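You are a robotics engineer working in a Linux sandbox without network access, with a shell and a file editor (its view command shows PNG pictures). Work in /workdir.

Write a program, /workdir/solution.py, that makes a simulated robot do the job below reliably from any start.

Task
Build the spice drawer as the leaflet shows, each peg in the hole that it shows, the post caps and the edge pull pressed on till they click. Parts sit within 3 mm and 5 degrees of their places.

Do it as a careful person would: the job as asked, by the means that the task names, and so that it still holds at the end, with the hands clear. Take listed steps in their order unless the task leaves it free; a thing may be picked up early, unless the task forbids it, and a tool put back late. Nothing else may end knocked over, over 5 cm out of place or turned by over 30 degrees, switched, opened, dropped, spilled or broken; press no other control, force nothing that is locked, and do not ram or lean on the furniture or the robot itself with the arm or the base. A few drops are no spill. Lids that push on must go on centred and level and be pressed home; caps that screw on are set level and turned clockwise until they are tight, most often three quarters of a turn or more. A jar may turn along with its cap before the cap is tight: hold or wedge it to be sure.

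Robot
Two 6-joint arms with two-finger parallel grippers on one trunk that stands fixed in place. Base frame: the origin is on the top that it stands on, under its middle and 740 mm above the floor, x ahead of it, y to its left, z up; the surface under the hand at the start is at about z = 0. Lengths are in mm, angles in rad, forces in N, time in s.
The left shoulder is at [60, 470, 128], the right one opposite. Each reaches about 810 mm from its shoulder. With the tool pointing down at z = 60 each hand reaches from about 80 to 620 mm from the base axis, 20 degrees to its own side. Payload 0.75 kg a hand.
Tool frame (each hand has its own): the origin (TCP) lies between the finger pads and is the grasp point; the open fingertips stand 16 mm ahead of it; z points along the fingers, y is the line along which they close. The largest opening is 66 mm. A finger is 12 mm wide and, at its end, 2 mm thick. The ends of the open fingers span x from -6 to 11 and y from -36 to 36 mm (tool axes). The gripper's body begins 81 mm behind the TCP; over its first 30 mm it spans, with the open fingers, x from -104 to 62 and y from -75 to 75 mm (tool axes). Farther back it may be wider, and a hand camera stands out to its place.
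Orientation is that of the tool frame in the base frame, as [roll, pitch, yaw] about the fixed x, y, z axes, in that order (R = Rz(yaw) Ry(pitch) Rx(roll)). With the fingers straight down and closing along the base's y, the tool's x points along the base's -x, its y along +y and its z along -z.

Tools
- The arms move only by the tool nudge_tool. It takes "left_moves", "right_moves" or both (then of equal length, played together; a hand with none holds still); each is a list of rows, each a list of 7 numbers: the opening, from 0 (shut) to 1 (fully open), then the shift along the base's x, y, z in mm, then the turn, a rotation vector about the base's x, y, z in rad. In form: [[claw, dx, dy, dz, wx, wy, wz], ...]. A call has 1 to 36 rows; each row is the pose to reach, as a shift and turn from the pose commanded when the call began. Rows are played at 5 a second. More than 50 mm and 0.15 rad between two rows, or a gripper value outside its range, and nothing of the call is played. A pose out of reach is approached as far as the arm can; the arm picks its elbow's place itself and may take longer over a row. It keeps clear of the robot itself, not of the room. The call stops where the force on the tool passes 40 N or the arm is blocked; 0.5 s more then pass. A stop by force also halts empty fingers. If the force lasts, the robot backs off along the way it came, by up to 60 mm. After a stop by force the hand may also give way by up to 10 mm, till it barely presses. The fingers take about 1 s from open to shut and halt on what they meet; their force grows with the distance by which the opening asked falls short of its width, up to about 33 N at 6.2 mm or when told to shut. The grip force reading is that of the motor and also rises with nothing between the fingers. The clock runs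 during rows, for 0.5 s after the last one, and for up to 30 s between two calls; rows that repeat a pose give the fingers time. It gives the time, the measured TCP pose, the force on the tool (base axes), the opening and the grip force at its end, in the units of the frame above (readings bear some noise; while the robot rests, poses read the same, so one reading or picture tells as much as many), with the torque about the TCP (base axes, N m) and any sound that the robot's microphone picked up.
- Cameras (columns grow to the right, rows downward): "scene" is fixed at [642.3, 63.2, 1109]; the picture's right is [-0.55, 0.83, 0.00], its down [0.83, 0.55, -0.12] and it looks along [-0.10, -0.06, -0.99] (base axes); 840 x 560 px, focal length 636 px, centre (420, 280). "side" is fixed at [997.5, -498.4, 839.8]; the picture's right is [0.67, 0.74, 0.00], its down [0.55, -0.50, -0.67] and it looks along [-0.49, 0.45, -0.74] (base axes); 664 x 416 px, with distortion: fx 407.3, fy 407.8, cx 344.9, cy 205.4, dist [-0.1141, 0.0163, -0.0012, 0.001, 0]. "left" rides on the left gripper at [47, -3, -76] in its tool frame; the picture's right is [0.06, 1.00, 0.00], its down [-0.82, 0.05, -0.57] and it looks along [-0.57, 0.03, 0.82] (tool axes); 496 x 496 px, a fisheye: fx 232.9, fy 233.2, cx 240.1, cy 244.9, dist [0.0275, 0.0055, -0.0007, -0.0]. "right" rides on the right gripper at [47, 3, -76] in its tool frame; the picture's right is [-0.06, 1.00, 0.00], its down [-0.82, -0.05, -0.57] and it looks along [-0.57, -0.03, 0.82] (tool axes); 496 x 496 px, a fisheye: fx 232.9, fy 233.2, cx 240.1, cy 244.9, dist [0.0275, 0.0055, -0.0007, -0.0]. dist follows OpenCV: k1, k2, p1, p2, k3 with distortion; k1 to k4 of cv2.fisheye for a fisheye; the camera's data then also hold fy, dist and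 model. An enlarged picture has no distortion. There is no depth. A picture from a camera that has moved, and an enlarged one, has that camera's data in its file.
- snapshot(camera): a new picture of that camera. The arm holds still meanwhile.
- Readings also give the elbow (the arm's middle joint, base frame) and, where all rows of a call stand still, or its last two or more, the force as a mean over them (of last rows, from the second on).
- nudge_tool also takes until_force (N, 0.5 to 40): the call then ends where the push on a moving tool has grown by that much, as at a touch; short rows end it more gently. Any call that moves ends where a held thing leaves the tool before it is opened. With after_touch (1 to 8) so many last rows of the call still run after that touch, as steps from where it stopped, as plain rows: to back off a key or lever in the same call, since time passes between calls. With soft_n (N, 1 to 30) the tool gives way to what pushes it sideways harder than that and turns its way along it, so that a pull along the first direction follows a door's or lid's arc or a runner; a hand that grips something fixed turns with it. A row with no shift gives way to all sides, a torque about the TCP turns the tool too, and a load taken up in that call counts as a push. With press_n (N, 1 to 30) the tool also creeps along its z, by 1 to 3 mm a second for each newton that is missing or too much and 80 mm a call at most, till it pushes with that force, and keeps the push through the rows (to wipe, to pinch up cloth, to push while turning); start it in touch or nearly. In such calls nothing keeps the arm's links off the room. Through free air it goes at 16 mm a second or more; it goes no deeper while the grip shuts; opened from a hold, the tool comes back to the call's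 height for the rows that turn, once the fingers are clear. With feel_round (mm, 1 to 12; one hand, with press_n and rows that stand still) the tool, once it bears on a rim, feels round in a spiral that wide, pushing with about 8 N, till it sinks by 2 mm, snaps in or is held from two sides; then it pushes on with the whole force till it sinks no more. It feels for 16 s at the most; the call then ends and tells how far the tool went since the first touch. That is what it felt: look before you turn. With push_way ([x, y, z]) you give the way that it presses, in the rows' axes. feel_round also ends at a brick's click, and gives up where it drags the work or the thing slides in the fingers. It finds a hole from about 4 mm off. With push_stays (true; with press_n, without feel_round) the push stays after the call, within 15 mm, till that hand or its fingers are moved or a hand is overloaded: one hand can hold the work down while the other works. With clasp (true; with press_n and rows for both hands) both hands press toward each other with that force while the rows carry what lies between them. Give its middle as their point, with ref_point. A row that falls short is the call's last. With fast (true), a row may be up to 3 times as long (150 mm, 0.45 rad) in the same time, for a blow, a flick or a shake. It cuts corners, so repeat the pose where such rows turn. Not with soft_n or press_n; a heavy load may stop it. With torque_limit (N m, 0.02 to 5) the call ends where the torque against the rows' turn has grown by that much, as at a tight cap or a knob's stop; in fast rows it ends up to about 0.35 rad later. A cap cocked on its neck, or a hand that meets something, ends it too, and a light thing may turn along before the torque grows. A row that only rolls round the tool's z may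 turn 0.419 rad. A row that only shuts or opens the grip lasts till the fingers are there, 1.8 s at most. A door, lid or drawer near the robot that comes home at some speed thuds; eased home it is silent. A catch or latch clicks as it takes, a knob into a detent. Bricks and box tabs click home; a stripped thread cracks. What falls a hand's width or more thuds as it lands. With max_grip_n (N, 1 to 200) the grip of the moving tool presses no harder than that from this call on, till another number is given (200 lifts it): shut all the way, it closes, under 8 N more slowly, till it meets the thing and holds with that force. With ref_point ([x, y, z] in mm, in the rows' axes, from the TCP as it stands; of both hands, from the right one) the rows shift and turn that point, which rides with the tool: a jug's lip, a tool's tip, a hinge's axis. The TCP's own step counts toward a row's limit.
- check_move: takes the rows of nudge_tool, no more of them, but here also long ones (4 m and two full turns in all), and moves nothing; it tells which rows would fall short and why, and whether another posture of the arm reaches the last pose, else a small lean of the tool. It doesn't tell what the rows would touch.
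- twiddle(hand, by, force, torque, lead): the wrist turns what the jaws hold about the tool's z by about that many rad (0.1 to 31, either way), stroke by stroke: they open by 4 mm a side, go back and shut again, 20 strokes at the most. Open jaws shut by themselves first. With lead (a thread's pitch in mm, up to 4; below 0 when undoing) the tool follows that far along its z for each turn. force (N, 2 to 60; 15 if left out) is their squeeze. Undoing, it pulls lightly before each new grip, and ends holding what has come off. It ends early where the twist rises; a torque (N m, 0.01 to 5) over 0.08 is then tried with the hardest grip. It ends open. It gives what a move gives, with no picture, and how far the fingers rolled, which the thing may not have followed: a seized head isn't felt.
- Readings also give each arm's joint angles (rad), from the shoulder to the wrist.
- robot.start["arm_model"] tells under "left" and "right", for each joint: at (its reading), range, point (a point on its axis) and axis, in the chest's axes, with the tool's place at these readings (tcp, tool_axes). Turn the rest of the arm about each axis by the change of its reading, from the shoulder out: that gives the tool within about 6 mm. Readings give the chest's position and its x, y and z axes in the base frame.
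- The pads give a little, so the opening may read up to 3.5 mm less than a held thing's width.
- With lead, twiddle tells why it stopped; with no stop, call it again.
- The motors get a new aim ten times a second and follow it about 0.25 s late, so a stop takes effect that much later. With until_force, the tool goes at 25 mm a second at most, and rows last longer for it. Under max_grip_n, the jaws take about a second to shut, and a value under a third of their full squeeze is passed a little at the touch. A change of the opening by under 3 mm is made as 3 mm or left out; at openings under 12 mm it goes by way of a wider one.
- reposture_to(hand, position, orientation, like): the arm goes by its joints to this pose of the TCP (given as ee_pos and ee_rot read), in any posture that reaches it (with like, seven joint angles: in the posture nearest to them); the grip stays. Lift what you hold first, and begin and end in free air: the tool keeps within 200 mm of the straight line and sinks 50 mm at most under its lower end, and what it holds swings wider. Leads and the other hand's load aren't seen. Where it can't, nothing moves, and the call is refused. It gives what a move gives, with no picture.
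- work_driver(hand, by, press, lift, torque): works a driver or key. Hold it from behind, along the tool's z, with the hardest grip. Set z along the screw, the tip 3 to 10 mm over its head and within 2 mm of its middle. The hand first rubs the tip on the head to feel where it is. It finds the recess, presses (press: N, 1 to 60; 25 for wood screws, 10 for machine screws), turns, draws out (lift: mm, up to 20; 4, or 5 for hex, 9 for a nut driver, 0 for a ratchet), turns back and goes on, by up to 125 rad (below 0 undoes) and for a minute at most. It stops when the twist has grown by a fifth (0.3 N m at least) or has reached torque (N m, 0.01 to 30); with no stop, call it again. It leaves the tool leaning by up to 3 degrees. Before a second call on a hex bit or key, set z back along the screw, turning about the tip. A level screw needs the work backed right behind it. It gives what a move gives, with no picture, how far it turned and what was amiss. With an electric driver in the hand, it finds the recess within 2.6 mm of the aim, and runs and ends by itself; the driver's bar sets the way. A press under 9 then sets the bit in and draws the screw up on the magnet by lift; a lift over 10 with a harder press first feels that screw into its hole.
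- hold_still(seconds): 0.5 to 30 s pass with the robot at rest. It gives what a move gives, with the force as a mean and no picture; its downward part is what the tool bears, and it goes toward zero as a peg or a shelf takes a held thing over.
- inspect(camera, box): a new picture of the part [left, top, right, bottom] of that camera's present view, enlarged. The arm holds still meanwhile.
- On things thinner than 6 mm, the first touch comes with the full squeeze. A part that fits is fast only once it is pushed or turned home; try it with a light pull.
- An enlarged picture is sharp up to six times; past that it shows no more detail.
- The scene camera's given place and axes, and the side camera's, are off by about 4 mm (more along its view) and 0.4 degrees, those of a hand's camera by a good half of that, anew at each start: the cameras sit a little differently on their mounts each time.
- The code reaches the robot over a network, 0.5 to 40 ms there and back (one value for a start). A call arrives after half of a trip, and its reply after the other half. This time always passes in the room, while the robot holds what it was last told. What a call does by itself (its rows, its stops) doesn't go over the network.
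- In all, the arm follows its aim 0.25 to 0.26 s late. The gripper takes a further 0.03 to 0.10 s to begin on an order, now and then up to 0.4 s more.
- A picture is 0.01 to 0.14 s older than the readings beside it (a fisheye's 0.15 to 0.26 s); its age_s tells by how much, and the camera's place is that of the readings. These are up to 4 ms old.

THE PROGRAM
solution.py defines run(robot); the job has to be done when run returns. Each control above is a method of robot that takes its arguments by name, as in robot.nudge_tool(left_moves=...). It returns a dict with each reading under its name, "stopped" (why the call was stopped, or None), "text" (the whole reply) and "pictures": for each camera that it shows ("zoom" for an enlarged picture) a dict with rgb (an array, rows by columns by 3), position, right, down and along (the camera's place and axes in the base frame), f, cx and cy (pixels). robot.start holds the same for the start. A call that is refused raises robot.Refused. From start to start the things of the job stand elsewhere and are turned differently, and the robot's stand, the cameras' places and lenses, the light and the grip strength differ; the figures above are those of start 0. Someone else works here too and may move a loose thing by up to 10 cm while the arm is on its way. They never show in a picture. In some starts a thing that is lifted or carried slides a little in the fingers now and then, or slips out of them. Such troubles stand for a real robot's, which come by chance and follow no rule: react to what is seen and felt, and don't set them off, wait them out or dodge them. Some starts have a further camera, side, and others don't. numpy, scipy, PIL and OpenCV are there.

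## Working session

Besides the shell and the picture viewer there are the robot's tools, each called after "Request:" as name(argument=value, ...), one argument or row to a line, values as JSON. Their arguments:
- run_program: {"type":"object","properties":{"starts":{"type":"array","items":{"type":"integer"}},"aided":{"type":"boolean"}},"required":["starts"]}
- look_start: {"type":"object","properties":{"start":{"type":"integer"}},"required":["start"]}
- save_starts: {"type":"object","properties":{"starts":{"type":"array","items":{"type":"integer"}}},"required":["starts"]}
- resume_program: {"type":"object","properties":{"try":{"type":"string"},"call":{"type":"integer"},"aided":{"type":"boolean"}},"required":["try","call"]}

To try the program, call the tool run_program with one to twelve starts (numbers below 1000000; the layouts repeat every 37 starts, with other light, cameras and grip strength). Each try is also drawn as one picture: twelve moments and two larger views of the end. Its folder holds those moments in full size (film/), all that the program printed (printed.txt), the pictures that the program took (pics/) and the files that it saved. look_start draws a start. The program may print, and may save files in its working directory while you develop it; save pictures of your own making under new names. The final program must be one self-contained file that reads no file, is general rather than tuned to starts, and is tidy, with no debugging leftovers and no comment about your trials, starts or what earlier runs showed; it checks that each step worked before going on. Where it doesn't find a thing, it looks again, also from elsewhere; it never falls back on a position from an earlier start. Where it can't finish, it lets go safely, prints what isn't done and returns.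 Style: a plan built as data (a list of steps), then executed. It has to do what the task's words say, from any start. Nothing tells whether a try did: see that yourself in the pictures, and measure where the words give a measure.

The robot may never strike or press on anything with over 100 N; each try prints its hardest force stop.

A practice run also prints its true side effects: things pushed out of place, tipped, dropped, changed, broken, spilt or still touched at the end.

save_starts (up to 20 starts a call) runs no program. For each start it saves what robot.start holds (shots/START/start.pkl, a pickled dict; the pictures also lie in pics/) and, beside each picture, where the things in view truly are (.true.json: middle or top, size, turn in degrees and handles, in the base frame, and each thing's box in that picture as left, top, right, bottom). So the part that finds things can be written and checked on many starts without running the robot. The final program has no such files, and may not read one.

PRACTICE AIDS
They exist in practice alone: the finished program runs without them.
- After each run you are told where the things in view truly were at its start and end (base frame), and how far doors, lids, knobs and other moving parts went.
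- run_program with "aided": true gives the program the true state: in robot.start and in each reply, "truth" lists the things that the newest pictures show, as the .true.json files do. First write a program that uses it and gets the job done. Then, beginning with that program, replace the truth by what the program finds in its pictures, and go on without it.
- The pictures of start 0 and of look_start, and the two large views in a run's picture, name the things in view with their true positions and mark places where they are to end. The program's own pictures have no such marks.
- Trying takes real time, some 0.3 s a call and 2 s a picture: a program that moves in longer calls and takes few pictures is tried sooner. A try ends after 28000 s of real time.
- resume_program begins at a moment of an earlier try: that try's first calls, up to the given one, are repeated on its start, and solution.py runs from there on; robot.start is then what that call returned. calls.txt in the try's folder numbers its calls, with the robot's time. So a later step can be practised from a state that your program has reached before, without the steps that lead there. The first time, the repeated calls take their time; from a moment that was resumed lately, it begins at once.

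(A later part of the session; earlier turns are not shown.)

```bash
cd /workdir && cat src/fit.py src/find.py src/plan.py
```

```text
# ---------------------------------------------------------------- fitting shapes to pictures

class Body:
    """A shape at a pose. sigma, if given, frees the pose in a fit: its spread along and about the axes of pivot."""

    def __init__(self, shape, T, sigma=None, used=True, pivot=SAME, riding=False):
        self.shape, self.T, self.used, self.pivot, self.riding = shape, squared_up(T), used, squared_up(pivot), riding
        self.sigma = None if sigma is None else np.r_[sigma[:3], np.array(sigma[3:]) * DEG]
        self.score, self.count, self.spread = 0.0, 0, None

    def moved(self, d):
        return squared_up(self.T @ self.pivot @ small_pose(d) @ inv(self.pivot))

    def offset(self, start):
        return as_vector(inv(start @ self.pivot) @ self.T @ self.pivot)


class Sight:
    """Pictures from one camera pose and the bodies in them. A riding body's pose is in the camera's frame."""

    def __init__(self, views, camera, bodies):
        self.views, self.camera, self.bodies = views, camera, bodies

    def in_camera(self, body):
        return body.T if body.riding else inv(self.camera.T) @ body.T

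    def outline(self, body, view, spacing=4.0):
        """The body's edge points that this view should show, and their directions, in the body's frame."""
        C = self.in_camera(body)
        edges = body.shape.edges(inv(C)[:3, 3])
        X, D = apply(C, edges.points), edges.directions
        uv = view.project(X)
        along = np.linalg.norm(view.project(X + 0.5 * D @ C[:3, :3].T) - uv, axis=1) * 2
        keep = view.inside(uv, 4) & (X[:, 2] > 10) & (along * np.linalg.norm(X, axis=1) > 0.15 * view.f)
        keep &= (np.arange(len(X)) * 0.618034) % 1 < along * edges.spacing / spacing
        P, D, X = (edges.points + edges.inset)[keep], D[keep], X[keep]
        seen = np.ones(len(P), bool)
        for other in self.bodies:
            B = inv(self.in_camera(other))
            if seen.any():
                seen[seen] = ~other.shape.hides(B[:3, 3], apply(B, X[seen]))
        return P[seen], D[seen]

    def normals(self, body, view, P, D):
        C = self.in_camera(body)
        X = apply(C, P)
        uv = view.project(X)
        t = view.project(X + 0.2 * D @ C[:3, :3].T) - uv
        t /= np.maximum(np.linalg.norm(t, axis=1, keepdims=True), 1e-9)
        return X, uv, np.c_[-t[:, 1], t[:, 0]]

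    @staticmethod
    def steps(view, uv, n, reach):
        """For each point the three clearest steps in colour across its edge: offsets in pixels and strengths."""
        s = np.arange(-reach - 2, reach + 2.1, 0.5 if reach < 5 else 1.0)
        t = np.c_[n[:, 1], -n[:, 0]]
        spots = uv[:, None, None] + s[None, :, None, None] * n[:, None, None] + np.array([-2, 0, 2])[None, None, :, None] * t[:, None, None]
        profile = sample(view.smooth(0.9), spots).mean(2)
        k = int(round(1 / (s[1] - s[0])))
        g = np.linalg.norm(profile[:, 2 * k:] - profile[:, :-2 * k], axis=2)
        a, b, c = g[:, :-2], g[:, 1:-1], g[:, 2:]
        peak = np.where((b > a) & (b >= c), b, 0)
        place = s[k + 1:-k - 1] + (s[1] - s[0]) * 0.5 * (a - c) / np.minimum(a - 2 * b + c, -1e-9) * (peak > 0)
        best = np.argsort(-peak, 1)[:, :3]
        return np.take_along_axis(place, best, 1), np.take_along_axis(peak, best, 1)

    def refine(self, reaches=(10, 6, 3, 2), starts=None):
        """Moves the free poses till the edges lie on the steps in the pictures; gives the share that does."""
        free = [b for b in [self.camera] + self.bodies if b.sigma is not None]
        starts = starts or [b.T.copy() for b in free]
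        slot = {id(b): slice(6 * i, 6 * i + 6) for i, b in enumerate(free)}
        used = [b for b in self.bodies if b.used]
        prior = np.concatenate([1 / b.sigma ** 2 for b in free]) if free else np.zeros(0)
        H = np.diag(prior)
        for reach in reaches:
            matches = []
            for body in used:
                for view in self.views:
                    P, D = self.outline(body, view)
                    if len(P):
                        _, uv, n = self.normals(body, view, P, D)
                        matches.append((body, view, P, uv, n) + self.steps(view, uv, n, reach))
            for width in (0.6 * reach, 0.45 * reach, 0.35 * reach) if free else ():
                H = np.diag(prior)
                g = -prior * np.concatenate([b.offset(s) for b, s in zip(free, starts)])
                for body, view, P, uv, n, place, strength in matches:
                    C = self.in_camera(body)
                    X = apply(C, P)
                    now = view.project(X)
                    miss = place - ((now - uv) * n).sum(1)[:, None]
                    like = np.clip((strength - FAINT) / (CLEAR - FAINT), 0, 1) * (1 + np.minimum(strength, 0.3)) / (1 + (miss / width) ** 2) ** 2
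                    pick = like.argmax(1)[:, None]
                    w, r = np.take_along_axis(like, pick, 1)[:, 0], np.take_along_axis(miss, pick, 1)[:, 0]
                    G = np.stack([((view.project(X + 0.05 * e) - now) * n).sum(1) / 0.05 for e in np.eye(3)], 1)
                    w /= (PIXEL_NOISE ** 2 + (SHAPE_NOISE * norm(G)) ** 2) * (3 + len(P) / INDEPENDENT_EDGES)
                    J = np.zeros((len(P), len(prior)))
                    if id(body) in slot:
                        A = G @ (C @ body.pivot)[:3, :3]
                        J[:, slot[id(body)]] = np.c_[A, np.cross(apply(inv(body.pivot), P), A)]
                    if id(self.camera) in slot and not body.riding:
                        J[:, slot[id(self.camera)]] = -np.c_[G, np.cross(X, G)]
                    H += (J.T * w) @ J
                    g += (J.T * w) @ r
                step = np.linalg.solve(H, g)
                for b in free:
                    b.T = b.moved(step[slot[id(b)]])
        covariance = np.linalg.inv(H) if free else None
        for b in free:
            b.spread = covariance[slot[id(b)], slot[id(b)]]
        return self.rate()

    def rate(self):
        """Gives each body the share of its edge points that lie on a step, and returns that share over all."""
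        good = total = 0
        for body in [b for b in self.bodies if b.used]:
            hits = np.zeros(0)
            for view in self.views:
                P, D = self.outline(body, view)
                if len(P):
                    place, strength = self.steps(view, *self.normals(body, view, P, D)[1:], 3)
                    hits = np.r_[hits, (np.clip((strength - FAINT) / (CLEAR - FAINT), 0, 1) * np.exp(-(place / 1.5) ** 2)).max(1)]
            body.score, body.count = (hits.mean() if len(hits) else 0.0), len(hits)
            good, total = good + hits.sum(), total + len(hits)
        return good / max(total, 1)

    def search(self, mover, offsets, view, bodies, slack=2, keep=3, apart=1.0):
        """The few poses of mover, out of many offsets from its pose, at which the bodies' edges lie best on the picture's."""
        X, bins = [], []
        for body in bodies:
            P, D = self.outline(body, view, 6.0)
            x, _, n = self.normals(body, view, P, D)
            X.append(x)
            bins.append(np.round(np.arctan2(n[:, 1], n[:, 0]) / (np.pi / 8)).astype(int) % 8)
        X, bins = np.vstack(X), np.concatenate(bins)
        if len(X) < 8:
            return []
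        some = np.linspace(0, len(X) - 1, min(len(X), 260)).astype(int)
        X, bins, maps = X[some], bins[some], edge_maps(view, slack)
        R, t = Rotation.from_rotvec(offsets[:, 3:]).as_matrix(), offsets[:, :3]
        F = mover.pivot if mover is self.camera else self.in_camera(mover) @ mover.pivot
        Y = apply(inv(F), X)
        score = np.zeros(len(offsets))
        for i in range(0, len(offsets), 1500):
            r, d = R[i:i + 1500], t[i:i + 1500, None]
            Z = (Y - d) @ r if mover is self.camera else Y @ r.transpose(0, 2, 1) + d
            uv = np.round(view.project(apply(F, Z))).astype(int)
            value = maps[bins, np.clip(uv[..., 1], 0, view.height - 1), np.clip(uv[..., 0], 0, view.width - 1)]
            score[i:i + 1500] = np.where(view.inside(uv), value, 0.15).mean(1)
        scale = np.maximum(np.abs(offsets).max(0), 1e-9)
        score *= 1 - 0.08 * ((offsets / scale) ** 2).max(1)
        found, centre = [], view.project(X[::10])
        for i in np.argsort(-score)[:300]:
            Z = (Y[::10] - t[i]) @ R[i] if mover is self.camera else Y[::10] @ R[i].T + t[i]
            flow = view.project(apply(F, Z)) - centre
            if all(np.abs(flow - other).max() > apart * (3 * slack + 2) for _, other in found):
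                found.append((mover.moved(offsets[i]), flow))
                if len(found) == keep:
                    break
        return [T for T, _ in found]

    def best_of(self, mover, poses, reaches=(8, 4, 2)):
        """Refines from each of the poses for mover and keeps the likeliest outcome; gives its share of edges on steps."""
        free = [b for b in [self.camera] + self.bodies if b.sigma is not None]
        starts, best = [b.T.copy() for b in free], None
        for T in poses or [mover.T]:
            for b, s in zip(free, starts):
                b.T = s.copy()
            mover.T = T.copy()
            merit = self.refine(reaches, starts) - 0.02 * sum(np.log1p((b.offset(s) / b.sigma) ** 2).sum() for b, s in zip(free, starts))
            if best is None or merit > best[0]:
                best = merit, [(b.T, b.spread) for b in free]
        for b, (T, spread) in zip(free, best[1]):
            b.T, b.spread = T, spread
        return self.rate()

    def only(self, mover, bodies, poses):
        """As best_of, but freeing the mover alone and going by these bodies alone; its own pose is tried too."""
        everything = [self.camera] + self.bodies
        before = [(b.sigma, b.used) for b in everything]
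        for b in everything:
            b.sigma, b.used = b.sigma if b is mover else None, b in bodies
        share = self.best_of(mover, poses + [mover.T], (6, 3, 2))
        for b, state in zip(everything, before):
            b.sigma, b.used = state
        return share


FAINT, CLEAR, PIXEL_NOISE, SHAPE_NOISE, INDEPENDENT_EDGES = 0.02, 0.07, 0.5, 0.12, 10


def edge_maps(view, slack):
    """For eight directions, how clear an edge facing that way is within slack pixels of each pixel."""
    key = ("edges", slack)
    if key not in view.cache:
        image = view.smooth(1.1)
        gx, gy = cv2.Sobel(image, cv2.CV_32F, 1, 0, ksize=1), cv2.Sobel(image, cv2.CV_32F, 0, 1, ksize=1)
        xx, xy, yy = (gx * gx).sum(2), (gx * gy).sum(2), (gy * gy).sum(2)
        disc = cv2.getStructuringElement(cv2.MORPH_ELLIPSE, (2 * slack + 1, 2 * slack + 1))
        maps = []
        for a in np.arange(8) * np.pi / 8:
            c, s = np.float32(np.cos(a)), np.float32(np.sin(a))
            across = np.sqrt(np.maximum(c * c * xx + 2 * c * s * xy + s * s * yy, 0))
            along = np.sqrt(np.maximum(s * s * xx - 2 * c * s * xy + c * c * yy, 0))
            clear = np.clip((across - 2 * along - FAINT) / (1.5 * CLEAR), 0, 1)
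            maps.append(cv2.GaussianBlur(cv2.dilate(clear, disc), (0, 0), 0.4 * slack + 0.3))
        view.cache[key] = np.array(maps)
    return view.cache[key]


def offset_grid(*axes):
    """All offsets on a grid; each axis is 0 or (reach, step), in mm for the first three and degrees for the rest."""
    ticks = [np.zeros(1) if a == 0 else np.arange(-np.ceil(a[0] / a[1]), np.ceil(a[0] / a[1]) + 0.5) * a[1] for a in axes]
    return np.stack(np.meshgrid(*ticks), -1).reshape(-1, 6) * [1, 1, 1, DEG, DEG, DEG]


# ---------------------------------------------------------------- finding things in a whole picture

def likeness(tint, colour):
    """How much each pixel, with its tint taken against that of the drawer bottom, looks like a colour."""
    red, blue, light = tint[..., 0], tint[..., 1], tint[..., 2]
    shade = np.minimum(light, 0)
    if colour == "green":
        return ramp(-red, 0.3, 0.5)
    if colour == "oak":
        return ramp(red + 0.09 * shade, 0.02, 0.07) * ramp(light, -1.3, -0.9)
    if colour in ("yellow", "brass"):
        return ramp(0.13 * shade - blue, *((0.08, 0.16) if colour == "yellow" else (0.25, 0.4)))
    plain = ramp(blue - red, 0.15, 0.3) * ramp(red, -0.4, -0.3)
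    return plain if colour == "black" else plain * ramp(light, -1.3, -0.9)


def wood_tint(view, camera, board):
    P = [(x, y, 0) for x in range(-90, 91, 10) for y in range(-110, 111, 10)]
    uv = view.project(apply(inv(camera) @ board, P))
    return np.median(sample(view.tint, uv[view.inside(uv)]), 0)


def paint(canvas, view, camera, shape, T, origin=(0, 0), value=1):
    for hull in shape.hulls:
        X = apply(inv(camera) @ T, hull)
        if X[:, 2].min() > 1:
            uv = np.clip(view.project(X) - origin, -2e4, 2e4)
            cv2.fillConvexPoly(canvas, np.round(cv2.convexHull(uv.astype(np.float32)) * 16).astype(np.int32), value, shift=4)
    return canvas


def spot(view, camera, like, shape, stances, keep=6, step=110.0, level=lambda place: 0.0):
    """The poses, best first, at which the shape's silhouette covers what looks like it and its surroundings don't."""
    margin = max(view.width, view.height)
    like = np.pad(like.astype(np.float32) - 0.3, margin)
    found, back = [], inv(camera)
    for seed in [np.array([x, y, 0.0]) for x in np.arange(150, 760, step) for y in np.arange(-605, 610, step)]:
        X = apply(back, seed + apply(stances[0], shape.middle) * UP)
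        if X[2] < 40 or not view.inside(view.project(X), -20):
            continue
        scale = view.f / np.linalg.norm(X)
        reach, rim = int(0.65 * step * scale) + 2, int(4 * scale) + 2
        for stance in stances:
            T = shifted(stance, seed - apply(stance, shape.middle) * [1, 1, 0])
            uv = view.project(apply(back @ T, shape.corners))
            low, high = np.floor(uv.min(0)).astype(int) - rim - 1, np.ceil(uv.max(0)).astype(int) + rim + 2
            a, b = low - reach + margin, high + reach + margin
            if a.min() < 0 or b[0] > like.shape[1] or b[1] > like.shape[0]:
                continue
            window = like[a[1]:b[1], a[0]:b[0]]
            inner = paint(np.zeros((high - low)[::-1], np.uint8), view, camera, shape, T, low)
            if (window > 0.2).sum() < 0.25 * inner.sum():
                continue
            outer = cv2.dilate(inner, np.ones((2 * rim + 1,) * 2, np.uint8)) - inner
            match = cv2.matchTemplate(window, (inner / max(inner.sum(), 1) - outer / max(outer.sum(), 1)).astype(np.float32), cv2.TM_CCORR)
            _, score, _, peak = cv2.minMaxLoc(match)
            middle = apply(T, shape.middle)
            pixel = view.project(apply(back, middle)) + peak - reach
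            floor = level(view.on_level(camera, pixel, middle[2]))
            found.append((score, shifted(T, view.on_level(camera, pixel, middle[2] + floor) - middle)))
    chosen = []
    for score, T in sorted(found, key=lambda f: -f[0]):
        if all(np.abs(apply(T, shape.corners) - apply(other, shape.corners)).max() > 25 for _, other in chosen):
            chosen.append((score, T))
            if len(chosen) == keep:
                break
    return chosen


def turned(rests, degrees):
    return [rot_z(a * DEG) @ rest for rest in rests for a in degrees]


def spot_board(view, camera):
    """The rough pose of the drawer bottom, from its pattern of holes, and how well that pattern shows."""
    xs, ys = np.arange(50, 900, 2.0), np.arange(-600, 600, 2.0)
    plan, seen = plan_view(view, camera, SAME, xs, ys, BOARD_TOP)
    grey = np.log(plan.sum(2, dtype=np.float32) + 60)
    darker = cv2.morphologyEx(grey, cv2.MORPH_BLACKHAT, cv2.getStructuringElement(cv2.MORPH_ELLIPSE, (11, 11)))
    spots = np.clip(cv2.GaussianBlur(darker, (0, 0), 1.0), 0, 0.35) * seen
    between = [(x + 22, y) for x, y in HOLES] + [(x, y - 17) for x, y in HOLES]
    marks = [(x, y, 1.0) for x, y in HOLES] + [(x, y, 1.5) for x, y in SOCKETS] + [(x, y, -0.6) for x, y in between]
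    best, m = (-1.0, None), 90
    for yaw in np.arange(-60, 61, 1.5) * DEG:
        score = np.zeros((len(xs) - 2 * m, len(ys) - 2 * m), np.float32)
        for x, y, weight in marks:
            i, j = np.round(rot_z(yaw)[:2, :2] @ [x, y] / 2).astype(int) + m
            score += weight * spots[i:i + score.shape[0], j:j + score.shape[1]]
        i, j = np.unravel_index(score.argmax(), score.shape)
        if score[i, j] > best[0]:
            best = score[i, j], at(xs[i + m], ys[j + m], BOARD_TOP, yaw / DEG)
    return best[1], best[0] / (18 * 0.35)


def read_drawing(view, camera, leaflet):
    """The holes in which the leaflet's view from above shows pegs, or None if it can't be made out."""
    step, scale = 0.3, 0.264
    sheet = leaflet @ rot_y(np.pi / 2)
    downs, acrosses = np.arange(-120, 20, step), np.arange(40, 220, step)
    flat = np.log(plan_view(view, camera, sheet, downs, acrosses)[0].astype(np.float32) + 4)
    light = cv2.blur(flat.mean(2), (13, 13))
    offsets = np.round(np.array(SOCKETS) * scale / step).astype(int)
    m = np.abs(offsets).max() + 10
    darkest = np.max([light[m + i:i - m, m + j:j - m] for i, j in offsets], 0)
    middle = np.array(np.unravel_index(darkest.argmin(), darkest.shape)) + m
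    caps = []
    for i, j in middle + offsets:
        near = cv2.blur(flat.mean(2), (19, 19))[i - 9:i + 10, j - 9:j + 10]
        caps.append(np.array(np.unravel_index(near.argmin(), near.shape)) + [i - 9, j - 9])
    warp = cv2.getPerspectiveTransform(np.float32(SOCKETS), np.float32(caps))
    cells = cv2.perspectiveTransform(np.float32([HOLES]), warp)[0]
    green = sample(cv2.GaussianBlur(flat[..., 1] - flat[..., 0], (0, 0), 2.5), cells[:, ::-1])
    order = np.argsort(-green)
    if green[order[3]] - green[order[4]] < 0.15:
        return None
    return [HOLES[i] for i in sorted(order[:4])]


# ---------------------------------------------------------------- choosing grips and hand-overs

PICK_SPREAD, PASS_SPREAD, RELEASE_SPREAD = 20.0, 17.0, 9.0
STAND_OFF, LIFT, HAND_OVER_COST = 45.0, 32.0, 2.5
OTHER = {"left": "right", "right": "left"}


@dataclass
class Grips:
    """Grips of one hand on a part: tool poses in the part's frame, widths and costs."""
    hand: str
    G: np.ndarray
    width: np.ndarray
    cost: np.ndarray

    def __getitem__(self, some):
        return Grips(self.hand, self.G[some], self.width[some], self.cost[some])

    def sample(self, count):
        """The best few and an even spread of the others that can be used."""
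        order = np.argsort(self.cost)[:np.isfinite(self.cost).sum()]
        return self[order[np.unique((np.linspace(0, 1, count) ** 1.5 * (len(order) - 1)).astype(int))] if len(order) else order]


@dataclass
class Route:
    """The grips by which a part travels, and its poses where one hand passes it to the next."""
    cost: float
    grips: list
    meetings: list


def reach_cost(hand, tools, rise):
    """The worst awkwardness at a grip, backed off from it, and lifted with the part."""
    return np.max([awkwardness(joints(hand, T)) for T in (tools, tools @ at(0, 0, -STAND_OFF), shifted(tools, UP * rise))], 0)


def tightness(tools, widths, spread, obstacles):
    """A cost for how near the hand comes to the obstacles on its way to a grip; infinite if it touches."""
    room = np.full(len(tools), 8.0)
    for width, back in itertools.product(np.unique(widths), (0, 0.4, 1)):
        some = (widths == width) & (room > 1)
        if some.any():
            hand = hand_blocks(min(66, width + spread), width).at(tools[some] @ at(0, 0, -back * STAND_OFF))
            room[some] = np.minimum(room[some], hand.clearance(obstacles, 8.0))
    return np.where(room > 1, 1.5 * ramp(room, 8, 1) ** 2, np.inf)


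def access_cost(hand, tools, width, rise, spread, obstacles):
    """What it costs a hand to work at each of the tool poses."""
    cost, width = np.full(tools.shape[:-2], np.inf), np.broadcast_to(width, tools.shape[:-2])
    some = tools[..., 2, 2] < 0.1
    cost[some] = reach_cost(hand, tools[some], rise)
    some = np.isfinite(cost)
    cost[some] += tightness(tools[some], width[some], spread, obstacles)
    some = np.isfinite(cost)
    cost[some] += 2 / np.maximum(ramp(link_blocks(hand, joints(hand, tools[some])).clearance(obstacles, 20.0), 4, 20), 1e-9) - 2
    return np.where(cost < 50, cost, np.inf)


def grips_at(hand, kind, T, rise, spread, obstacles, extra=0.0):
    """All of a hand's grips on a part at T: one row for each turn that leaves the part the same."""
    G, width, weakness = kind.grips
    G = kind.turns[:, None] @ G
    return Grips(hand, G, np.broadcast_to(width, G.shape[:2]), access_cost(hand, T @ G, width, rise, spread, obstacles) + weakness + extra)


def meeting_tools(hand):
    """Poses over the middle of the table at which a hand can comfortably hold a part out."""
    grid = np.meshgrid((370, 430, 490), (-70, 0, 70), (200, 250), np.arange(-135, 16, 15) * DEG * SIDE[hand],
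                       np.arange(0, 1.7, 0.2), np.arange(-150, 151, 30) * DEG)
    x, y, z, heading, pitch, roll = (a.ravel() for a in grid)
    tools = tool_pose(np.c_[x, y, z], heading, pitch) @ rot_z(roll)
    cost = reach_cost(hand, tools, 0) + (z - 200) / 500
    return tools[cost < 1.2], cost[cost < 1.2]


def fitting_pairs(givers, takers, count):
    """For the cheapest givers' grips, the best of the takers' that can hold the part at the same time: a cost and two indices."""
    depths, radii = np.array([12, 2, -15, -45, -95, -150]), np.array([5, 7, 9, 14, 25, 35])
    spines = [g.G[:, None, :3, 3] + depths[:, None] * g.G[:, None, :3, 2] for g in (givers, takers)]
    cost = givers.cost[:, None] + takers.cost
    for i, j in itertools.product(range(len(depths)), repeat=2):
        cost[norm(spines[0][:, None, i] - spines[1][:, j]) < radii[i] + radii[j]] = np.inf
    giving, taking = (hand_blocks(g.width.max() + spread, g.width.min(), 3.0) for g, spread in ((givers, RELEASE_SPREAD), (takers, PASS_SPREAD)))
    best, partner = np.full(len(cost), np.inf), np.zeros(len(cost), int)
    for _ in range(40):
        cost[cost >= np.minimum(best[:, None], np.sort(best)[:count][-1])] = np.inf
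        a, b = np.unravel_index(np.argsort(cost, None)[:min(800, np.isfinite(cost).sum())], cost.shape)
        if not len(a):
            break
        between = inv(givers.G[a]) @ takers.G[b]
        room = taking.at(between).clearance(giving)
        some = room > 2.5
        for T in (between @ at(0, 0, -30), at(0, 0, 30) @ between):
            room[some] = np.minimum(room[some], taking.at(T[some]).clearance(giving))
        for i, j, total in zip(a, b, np.where(room > 2.5, cost[a, b] + 2 * ramp(room, 10, 2.5) ** 2, np.inf)):
            if total < best[i]:
                best[i], partner[i] = total, j
        cost[a, b] = np.inf
    return [(best[i], i, partner[i]) for i in np.argsort(best)[:count] if np.isfinite(best[i])]


def hand_overs(kind, givers, tails, obstacles, count=30):
    """Routes that begin with one of the givers' grips and go on, by a hand-over, with one of the tails."""
    if not len(givers.G) or not tails:
        return []
    takers = Grips(OTHER[givers.hand], *map(np.array, zip(*[(r.grips[0].G, r.grips[0].width, r.cost) for r in tails])))
    tools, ease = meeting_tools(givers.hand)
    routes = []
    for cost, i, j in fitting_pairs(givers, takers, count):
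        parts = tools @ inv(givers.G[i])
        total = ease + reach_cost(takers.hand, parts @ takers.G[j], 0)
        best = np.argsort(total)[:60:4]
        sides = [Blocks.joined([hand_blocks(g.width + PASS_SPREAD).at(parts[best] @ g.G @ at(0, 0, -back)) for back in (0, STAND_OFF)]
                               + [link_blocks(g.hand, joints(g.hand, parts[best] @ g.G))]) for g in (givers[i], takers[j])]
        room = Blocks.joined(sides + [kind.shape.blocks.at(parts[best])]).clearance(obstacles, 25.0)
        best = best[(room >= 25) & np.isfinite(total[best])]
        if len(best):
            routes.append(Route(cost + total[best[0]] + HAND_OVER_COST, [givers[i]] + tails[j].grips, [parts[best[0]]] + tails[j].meetings))
    return routes


def best_route(kind, direct, givers, ends, obstacles, most=3):
    """The cheapest of the direct routes and those with hand-overs from the givers' grips to the ends (as grips_at gives them)."""
    routes, tails, turns = [Route(np.inf, [], [])] + direct, {}, kind.turns[::max(1, len(kind.turns) // 8)]
    for hand in SIDE:
        last = Grips(hand, *kind.grips[:2], ends[hand].cost.min(0)).sample(220)
        tails[hand] = [Route(cost, [Grips(hand, T @ G, width, cost)], []) for T in turns for G, width, cost in zip(last.G, last.width, last.cost)]
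    for more in reversed(range(most)):
        for hand, grips in givers.items():
            least = grips.cost.min(initial=np.inf) + min([r.cost for r in tails[OTHER[hand]]], default=np.inf) + HAND_OVER_COST
            if least < min(r.cost for r in routes):
                routes += hand_overs(kind, grips, tails[OTHER[hand]], obstacles)
        if not more or np.isfinite(min(r.cost for r in routes)):
            break
        tails = {hand: hand_overs(kind, Grips(hand, *kind.grips).sample(120), tails[OTHER[hand]], obstacles, 120) for hand in SIDE}
    return min(routes, key=lambda r: r.cost)


def route_from_rest(kind, T, ends, obstacles, most):
    """The cheapest route for a part that rests at T."""
    direct, givers = [], {}
    for hand in SIDE:
        starts = grips_at(hand, kind, T, LIFT, PICK_SPREAD, obstacles)
        first = starts[starts.cost.argmin(0), np.arange(starts.cost.shape[1])]
        total = first.cost + ends[hand].cost.min(0)
        direct.append(Route(total.min(), [first[total.argmin()]], []))
        givers[hand] = first.sample(220)
    return best_route(kind, direct, givers, ends, obstacles, most)
```

```bash
cd /workdir && cat src/arm.py src/cell.py
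```

```text
# ---------------------------------------------------------------- the arms

class Trouble(Exception):
    """A move or a check that didn't come out as it should."""


class NoWay(Trouble):
    """No arm can bring a part to its place as things stand."""


class Link:
    """The robot's controls, with the latest readings."""

    def __init__(self, robot):
        self.robot, self.now = robot, dict(robot.start)
        self.lenses = {camera: View(picture) for camera, picture in robot.start["pictures"].items()}

    def call(self, name, **arguments):
        try:
            reply = getattr(self.robot, name)(**arguments)
        except self.robot.Refused as refusal:
            raise Trouble(f"{name} was refused: {refusal}") from None
        self.now.update(reply)
        called(name, arguments, reply)  #dev
        return reply

    def picture(self, camera):
        return View(self.call("snapshot", camera=camera)["pictures"][camera])

    def close_up(self, camera, T, points, most=6.0):
        """An enlarged picture of the points, from the camera at T."""
        frame = self.lenses[camera].box_round(T, points, most)
        return View(self.call("inspect", camera=camera, box=[int(round(b)) for b in frame])["pictures"]["zoom"])


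class Arm:
    """One arm. Poses given to it are true ones: it learns how its readings err, and allows for its joints' sag and friction."""

    ERROR_SPREAD = np.r_[np.array([1.5, 1.0, 1.0, 3, 3, 4]) * DEG, 10, 10, 3, 0.4, 0.4, 0.6, np.full(3, 0.25 * DEG)]
    # In mrad: a joint's sag and friction, as a constant and for each metre of the hand's lever about it.
    SAG = np.array([[0, -6.6, 0, 0, 0, 0], [0, 55.6, 31.1, 132, 95, 0]])
    FRICTION = np.array([[5.2, 0, 7.8, 1.5, 1.4, 4.2], [0, 26.5, 0, 0, 0, 0]])
    STIFFNESS = np.array([43.0, 265.0, 227.0, 78.0, 37.0, 10.0]) * 1e3

    def __init__(self, link, hand):
        self.link, self.hand = link, hand
        self.mount = inv(self.read_pose()) @ link.lenses[hand].T
        self.error, self.sightings, self.bias = np.zeros(15), [], SAME
        self.aim, self.meant, self.aim_known = self.read_joints(), self.read_joints(), False
        self.trim, self.lead, self.push, self.claw = np.zeros(6), np.zeros(6), np.zeros(6), 1.0
        self.load, self.load_width = None, 0.0

    def reading(self, name):
        return self.link.now[f"{self.hand}_{name}"]

    def read_pose(self):
        return pose(self.reading("ee_pos"), Rotation.from_euler("xyz", self.reading("ee_rot")).as_matrix())

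    def read_joints(self):
        return joints(self.hand, self.read_pose())

    @property
    def width(self):
        return self.reading("width")

    def modelled(self, read, error):
        return shifted(forward(self.hand, read + error[:6]), error[6:9])

    @property
    def T(self):
        """Where the tool truly is."""
        return self.bias @ self.modelled(self.read_joints(), self.error)

    @property
    def camera_in_tool(self):
        return self.mount @ small_pose(self.error[9:])

    @property
    def camera(self):
        return self.T @ self.camera_in_tool

    def joints_for(self, T):
        """What the joints read with the tool truly at T."""
        return joints(self.hand, shifted(inv(self.bias) @ T, -self.error[6:9])) - self.error[:6]

    def learn(self, camera, spread):
        """Takes in where the camera was seen to be, and fits the errors of the readings anew."""
        floor = np.diag(np.r_[0.5, 0.5, 0.5, np.full(3, 0.12 * DEG)] ** 2)
        self.sightings.append((self.read_joints(), inv(camera), np.linalg.cholesky(np.linalg.inv(spread + floor)).T))
        read, back, weight = (np.array(column) for column in zip(*self.sightings))

        def misses(error):
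            D = back @ self.modelled(read, error) @ self.mount @ small_pose(error[9:])
            return np.einsum("nij,nj->ni", weight, np.c_[D[:, :3, 3], turn_vector(D[:, :3, :3])])

        for _ in range(2):
            r = misses(self.error)
            J = np.stack([(misses(self.error + d) - r) * 1e3 for d in np.diag(self.ERROR_SPREAD * 1e-3)], -1)
            w = 1 / (1 + (r ** 2).sum(1) / 20) if len(r) > 4 else np.ones(len(r))
            H = np.einsum("n,nij,nik->jk", w, J, J) + np.eye(15)
            g = np.einsum("n,nij,ni->j", w, J, r) + self.error / self.ERROR_SPREAD
            self.error = self.error - np.linalg.solve(H, g) * self.ERROR_SPREAD

    def correct(self, camera):
        """Makes up, for moves nearby, what is left between the model and where the camera was seen to be."""
        self.bias = squared_up(camera @ inv(self.modelled(self.read_joints(), self.error) @ self.camera_in_tool))

    def levers(self, q, force, point):
        """The torque in each joint of a force at a point of the tool."""
        return np.r_[force, np.cross(forward(self.hand, q)[:3, :3] @ point, force)] @ jacobian(self.hand, q)

    def slack(self, q):
        """How far weight pulls each joint past its aim, and how far friction lets it stand off from there."""
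        lever = self.levers(q, -UP, (0, 0, -130)) / 1000
        sag = (self.SAG[0] + self.SAG[1] * lever) / 1000 + self.trim
        if self.load:
            shape = self.load.kind.shape
            sag += self.levers(q, -UP * shape.weight, apply(self.load.local, shape.middle)) / self.STIFFNESS
        return sag, (self.FRICTION[0] + self.FRICTION[1] * np.abs(lever)) / 1000

    def rows(self, aims):
        start, poses = forward(self.hand, self.aim), forward(self.hand, np.array(aims))
        return np.c_[np.full(len(poses), self.claw), poses[:, :3, 3] - start[:3, 3], turn_vector(poses[:, :3, :3] @ start[:3, :3].T)].tolist()

    def lose_aim(self):
        """After a stop the robot takes the place where the arm stands for its aim."""
        self.aim, self.push, self.aim_known = self.read_joints(), np.zeros(6), False
        self.stand()

    def renew_aim(self):
        """In free air, gives the arm an aim that is known again."""
        if not self.aim_known:
            aim = self.read_joints() - self.slack(self.read_joints())[0]
            T = forward(self.hand, aim)
            self.link.call("reposture_to", hand=self.hand, position=T[:3, 3].tolist(),
                           orientation=Rotation.from_matrix(T[:3, :3]).as_euler("xyz").tolist())
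            self.aim, self.aim_known = aim, True
            self.stand()

    def play(self, aims):
        return play(self.link, {self: aims})

    def aims_along(self, path, forces=(0, 0, 0), point=(0, 0, 0)):
        """Aims that lead each joint along the path by as much as friction holds it back, with a point of the tool pushing, eased in."""
        aims, before = [], self.push
        for i, (q, force) in enumerate(zip(path, np.broadcast_to(forces, (len(path), 3)))):
            sag, friction = self.slack(q)
            self.push = before + (self.levers(q, force, point) / self.STIFFNESS - before) * min(1, (i + 1) / min(4, len(path)))
            self.lead = np.clip(self.lead + 4 * (q - self.meant), -friction, friction)
            self.meant = q
            aims.append(np.clip(q + self.lead + self.push - sag, JOINT_LOW, JOINT_HIGH))
        return aims

    def line(self, poses, speed):
        """Joint angles, a row apart, along straight lines from where the arm is meant to be through the poses."""
        way = [self.bias @ self.modelled(self.meant, self.error)]
        for goal in poses:
            start = way[-1]
            distance, angle = gap(start, goal)
            count = int(max(1, np.ceil(distance / speed), np.ceil(angle / min(0.12, speed / 150))))
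            way += [blend(start, goal, (i + 1) / count) for i in range(count)]
        return self.joints_for(np.array(way[1:]))

    def glide(self, path):
        """Follows joint angles through free air, and trims the sag by where the arm comes to rest."""
        aims = self.aims_along(path)
        if not self.play(aims + aims[-1:]):
            raise Trouble(f"the {self.hand} arm met something")
        miss = self.read_joints() - self.meant
        missed(self, miss)  #dev
        self.trim = 0.9 * self.trim + 0.2 * np.clip(miss, -0.01, 0.01)
        self.stand()

    def stand(self):
        """Takes the place where the arm stands for the one that is meant."""
        self.meant = self.read_joints()
        sag, friction = self.slack(self.meant)
        self.lead = np.clip(self.aim - self.push + sag - self.meant, -friction, friction)

    def go(self, *poses, speed=25.0):
        self.glide(self.line(poses, speed))

    def swing(self, *postures):
        """Goes through the joint angles, straight in joint space and easing at each."""
        path = [self.meant]
        for q in postures:
            count = int(np.abs((q - path[-1]) * [1, 1, 0.8, 0.6, 0.6, 0.6]).max() / 0.06) + 3
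            path += list(path[-1] + (q - path[-1]) * (1 - np.cos(np.linspace(0, np.pi, count + 1)[1:, None])) / 2)
        self.glide(path[1:])

    def bear(self, poses, force, point, speed=3.0):
        """Goes through poses with a point of the tool pushing by a force; says whether it ran to the end."""
        path = list(self.line(poses, speed))
        return self.play(self.aims_along(path + path[-1:] * max(1, 4 - len(path)), force, point))

    def give(self, point):
        """The matrix that tells how far a point of the tool gives to a force."""
        J = np.array([self.levers(self.meant, axis, point) for axis in np.eye(3)])
        return J / self.STIFFNESS @ J.T

    def slack_aims(self):
        """Aims that take the strain off the arm where it stands."""
        self.stand()
        self.lead = np.zeros(6)
        return self.aims_along([self.meant] * 4)

    def relax(self):
        self.play(self.slack_aims())

    def grip(self, width, rows=1):
        self.claw = min(1.0, width / 66)
        self.play([self.aim] * rows)


def play(link, aims):
    """Sends the arms' joint aims together, a row for each and more where they lie far apart; says whether all were played."""
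    arms, steps = list(aims), []
    way = np.array([[arm.aim, *aims[arm]] for arm in arms]).transpose(1, 0, 2)
    for last, aim in zip(way, way[1:]):
        distance, angle = np.max([gap(forward(arm.hand, a), forward(arm.hand, b)) for arm, a, b in zip(arms, last, aim)], 0)
        steps += list(np.linspace(last, aim, int(max(distance / 42, angle / 0.13)) + 2)[1:])
    for first in range(0, len(steps), 36):
        batch = dict(zip(arms, np.transpose(steps[first:first + 36], (1, 0, 2))))
        stopped = link.call("nudge_tool", **{arm.hand + "_moves": arm.rows(batch[arm]) for arm in arms})["stopped"]
        for arm in arms:
            arm.aim = batch[arm][-1]
            if stopped:
                arm.lose_aim()
        if stopped:
            return False
    return True


# ---------------------------------------------------------------- the robot among its things

TABLE = Blocks.of(box(-300, 1000, -1000, 1000, -100, 0))
ROBOT_FRAME = Blocks.of([box(-80, 90, -70, 70, 0, 1200), box(-80, 170, -330, 330, 0, 90)]
                        + [square(half, 0, top, 60, 470 * side) for side in (-1, 1) for half, top in ((112, 45), (60, 70))])
PARKED = {hand: joints(hand, tool_pose((300, 500 * side, 320), 0, 0.1)) for hand, side in SIDE.items()}
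STANDING, LEANING = (4, 4, 0.4, 1.0, 0.3, 3), (3, 3, 0.4, 2, 2, 3)
HELD, SHIFTED = (1.2, 0.8, 2, 0.8, 2, 0.8), (12, 1, 12, 2, 20, 2)
CAMERA_OFF = offset_grid((3, 3), (3, 3), 0, (2.5, 0.5), (2.5, 0.5), (1, 1))
SEEN = 0.45


class Thing:
    """A part or a fixture. Its pose is kept in the frame of the thing or arm that holds it."""

    def __init__(self, kind, T, holder=None):
        self.kind, self.fitted = kind, False
        self.put(T, holder)

    def put(self, T, holder=None):
        self.holder, self.local = holder, squared_up(T if holder is None else inv(holder.T) @ T)

    @property
    def T(self):
        return self.local if self.holder is None else self.holder.T @ self.local

    @property
    def corners(self):
        return apply(self.T, self.kind.shape.corners)

    @property
    def pivot(self):
        """The frame in which it is apt to shift: between the pads if held, else under its middle, with z as upright as may be."""
        if isinstance(self.holder, Arm):
            return inv(self.local) @ PAD_MIDDLE @ rot_y(np.arctan2(*self.holder.T[2, [0, 2]]))
        return SAME if self.T[2, 2] > 0.9 else inv(self.T) @ pose(apply(self.T, self.kind.shape.middle))


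class Cell:
    """The arms, the cameras, and what is known of the things on the table."""

    def __init__(self, robot):
        self.link = Link(robot)
        self.arms = {hand: Arm(self.link, hand) for hand in SIDE}
        self.scene = self.link.lenses["scene"].T
        self.things, self.board, self.wood, self.last_views = [], None, {}, []
        self.random = np.random.default_rng(0)

    def add(self, kind, T, holder=None):
        self.things.append(Thing(kind, T, holder))
        return self.things[-1]

    @property
    def drawer(self):
        """The drawer bottom and all that is fitted to it."""
        return [t for t in self.things if t is self.board or t.fitted]

    def loose(self, kind):
        return [t for t in self.things if t.kind is kind and not t.fitted]

    # ---- keeping clear

    def obstacles(self, *but):
        standing = [t for t in self.things if t not in but and not isinstance(t.holder, Arm)]
        return Blocks.joined([TABLE, ROBOT_FRAME] + [t.kind.shape.blocks.at(t.T, t.kind.margin) for t in standing])

    @staticmethod
    def bulk(arm, read):
        """The arm's links, hand and load with the joints at these readings."""
        tools = arm.modelled(read, arm.error)
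        parts = [link_blocks(arm.hand, read + arm.error[:6]).at(SAME), hand_blocks(max(arm.width, 66 * arm.claw), margin=2).at(tools)]
        return Blocks.joined(parts + ([arm.load.kind.shape.blocks.at(tools @ arm.load.local)] if arm.load else []))

    def travel(self, arm, goal):
        """Takes an arm to a tool pose, or to joint readings, by a way that keeps clear of everything."""
        arm.renew_aim()
        arm.stand()
        arm.bias = SAME
        start, goal = arm.meant, goal if goal.ndim == 1 else arm.joints_for(goal)
        other = self.arms[OTHER[arm.hand]]
        fixed = Blocks.joined([self.obstacles(), self.bulk(other, other.read_joints())])
        ends = self.bulk(arm, np.array([start, goal]))
        tight = ends.clearance(fixed, 30.0)

        def shortfall(vias):
            stops = [start, *vias, goal]
            path = np.vstack([np.linspace(a, b, int(np.abs(b - a).max() / 0.04) + 2) for a, b in zip(stops, stops[1:])])
            if (path[:, 4] < min(0.25, start[4], goal[4])).any() or (path < JOINT_LOW).any() or (path > JOINT_HIGH).any():
                return np.inf
            away = norm(forward(arm.hand, path)[:, None, :3, 3] - forward(arm.hand, np.array([start, goal]))[:, :3, 3])
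            wanted = np.minimum(22, (tight - 3 + 0.12 * away).min(1))
            return (wanted - self.bulk(arm, path).clearance(fixed, 22.0)).max()

        best = (np.inf, [])
        for vias in self.detours(arm, start, goal):
            best = min(best, (shortfall(vias), vias), key=lambda way: way[0])
            if best[0] <= 0:
                break
        if best[0] > 0: log('  travel', arm.hand[0], goal, 'vias', len(best[1]), 'short %.1f' % best[0], tight)  #dev
        if best[0] > 6:
            raise Trouble(f"no clear way for the {arm.hand} arm")
        arm.swing(*best[1], goal)

    def travel_near(self, arm, poses):
        """Travels to the first of the tool poses that is within reach and well clear, or else to the clearest."""
        arm.bias = SAME
        read = arm.joints_for(np.array(poses))
        room = self.bulk(arm, read).clearance(self.obstacles(), 15.0)
        self.travel(arm, read[np.argmax(room - 100 * np.isinf(awkwardness(read + arm.error[:6])))])

    def detours(self, arm, start, goal):
        """Lists of postures to pass on the way, the shortest first."""
        def raised(q, height):
            up = arm.joints_for(shifted(arm.modelled(q, arm.error), UP * height))
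            return up if np.isfinite(awkwardness(up)) else q - [0, height / norm(forward(arm.hand, q)[:2, 3] - SHOULDER[arm.hand][:2]), 0, 0, 0, 0]

        for first, last in sorted(itertools.product((0, 50, 100, 170), repeat=2), key=sum):
            yield [raised(q, height) for q, height in ((start, first), (goal, last)) if height]
        for _ in range(150):
            first, last = self.random.choice((0, 30, 80, 150), 2)
            middle = start + (goal - start) * self.random.uniform(0.2, 0.8, 6) + self.random.normal([0, -0.3, 0.1, 0, 0, 0], 0.25)
            yield [raised(start, first), middle, raised(goal, last)]

    def back_off(self, arm):
        """Takes a hand straight out from among things: upward, or if empty along its fingers where that is clearer."""
        arm.stand()
        ways = []
        for way in [UP] + ([] if arm.load else [-arm.T[:3, 2]]):
            poses = shifted(arm.T, np.arange(0, 125, 8)[:, None] * way)
            read = arm.joints_for(poses)
            room = self.bulk(arm, read).clearance(self.obstacles(), 8.0)
            last = np.argmax(room - 100 * (read[:, 2] < min(0.45, read[0, 2])))
            ways.append((room[1:last + 1].min(initial=8.0), last, poses[last]))
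        _, last, T = max(ways, key=lambda way: way[0])
        if last:
            arm.go(T, speed=6)

    def park(self, *arms):
        for arm in arms or self.arms.values():
            if np.abs(arm.read_joints() - PARKED[arm.hand]).max() > 0.1:
                self.travel(arm, PARKED[arm.hand])

    # ---- looking

    def sight(self, views, camera, free, used=(), arm=None):
        """Sets up a fit of the free things (each with its spread), helped by the used ones; all else only hides."""
        bodies = {}
        for thing in self.things:
            riding = arm is not None and thing.holder is arm
            T = inv(arm.camera_in_tool) @ thing.local if riding else thing.T
            bodies[thing] = Body(thing.kind.shape, T, free.get(thing), thing in free or thing in used, thing.pivot, riding)
        robot = []
        for a in self.arms.values():
            hand = Shape(finger_boxes(a.width + 1) + HAND_BODY[:1 if a is arm else None], spacing=1e3)
            robot.append(Body(hand, inv(a.camera_in_tool) if a is arm else a.T, used=False, riding=a is arm))
            if a is not arm:
                robot += [Body(shape, T, used=False) for shape, T in zip(LINKS, link_poses(a.hand, a.read_joints() + a.error[:6]))]
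        return Sight(views, camera, list(bodies.values()) + robot), bodies

    def from_above(self, free, used=(), points=None, search=None):
        """Fits things in a close-up from the scene camera; gives their bodies, and leaves it to the caller to believe them."""
        view = self.link.close_up("scene", self.scene, np.vstack([t.corners for t in free]) if points is None else points)
        sight, bodies = self.sight([view], Body(None, self.scene), free, used)
        first = bodies[next(iter(free))]
        if search is None:
            sight.refine((10, 6, 3, 2))
        else:
            sight.best_of(first, sight.search(first, search, view, [first], slack=3) + [first.T])
        shown('above', sight, bodies, free)  #dev
        return bodies

    def from_hand(self, arm, free, used, points, searches=()):
        """Fits things, and the camera itself if there are fixtures to go by, in pictures from a hand; gives their bodies."""
        self.last_views = [self.link.picture(arm.hand), self.link.close_up(arm.hand, arm.camera, points, 3.0)]
        dump(self, arm, self.last_views, free, used, searches)  #dev
        bodies = self.fit_views(arm, self.last_views, free, used, searches)
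        for group in ([t for t in used if t not in free], [t for t in used if t is self.board]):
            scores, counts = np.array([(bodies[t].score, bodies[t].count) for t in group]).reshape(-1, 2).T
            if counts.sum() > 80 and scores @ counts < SEEN * counts.sum():
                raise Trouble("things aren't where they were")
        return bodies

    def fit_views(self, arm, views, free, used, searches):
        camera = Body(None, arm.camera, (2.5, 2.5, 2.5, 1, 1, 1) if used else None)
        sight, bodies = self.sight(views, camera, free, used, arm)
        starts = [b.T.copy() for b in [camera] + sight.bodies if b.sigma is not None]
        if used:
            scenery = [b for b in bodies.values() if b.used and not b.riding]
            sight.only(camera, scenery, sight.search(camera, CAMERA_OFF, views[0], scenery, keep=3))
        for thing, offsets in searches:
            body = bodies[thing]
            sight.only(body, [body], sight.search(body, offsets, views[0], [body], slack=1 if body.riding else 2, keep=4))
        sight.refine((4, 2), starts)
        bodies[arm] = camera
        shown('hand ' + arm.hand, sight, bodies, free)  #dev
        return bodies

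    @staticmethod
    def believe(bodies, things, arm=None):
        """Takes over fitted poses: first the camera's, if an arm is given, then those of the things."""
        if arm is not None and bodies[arm].sigma is not None:
            arm.correct(bodies[arm].T)
        for thing in things:
            thing.put(arm.camera @ bodies[thing].T if bodies[thing].riding else bodies[thing].T, thing.holder)
```

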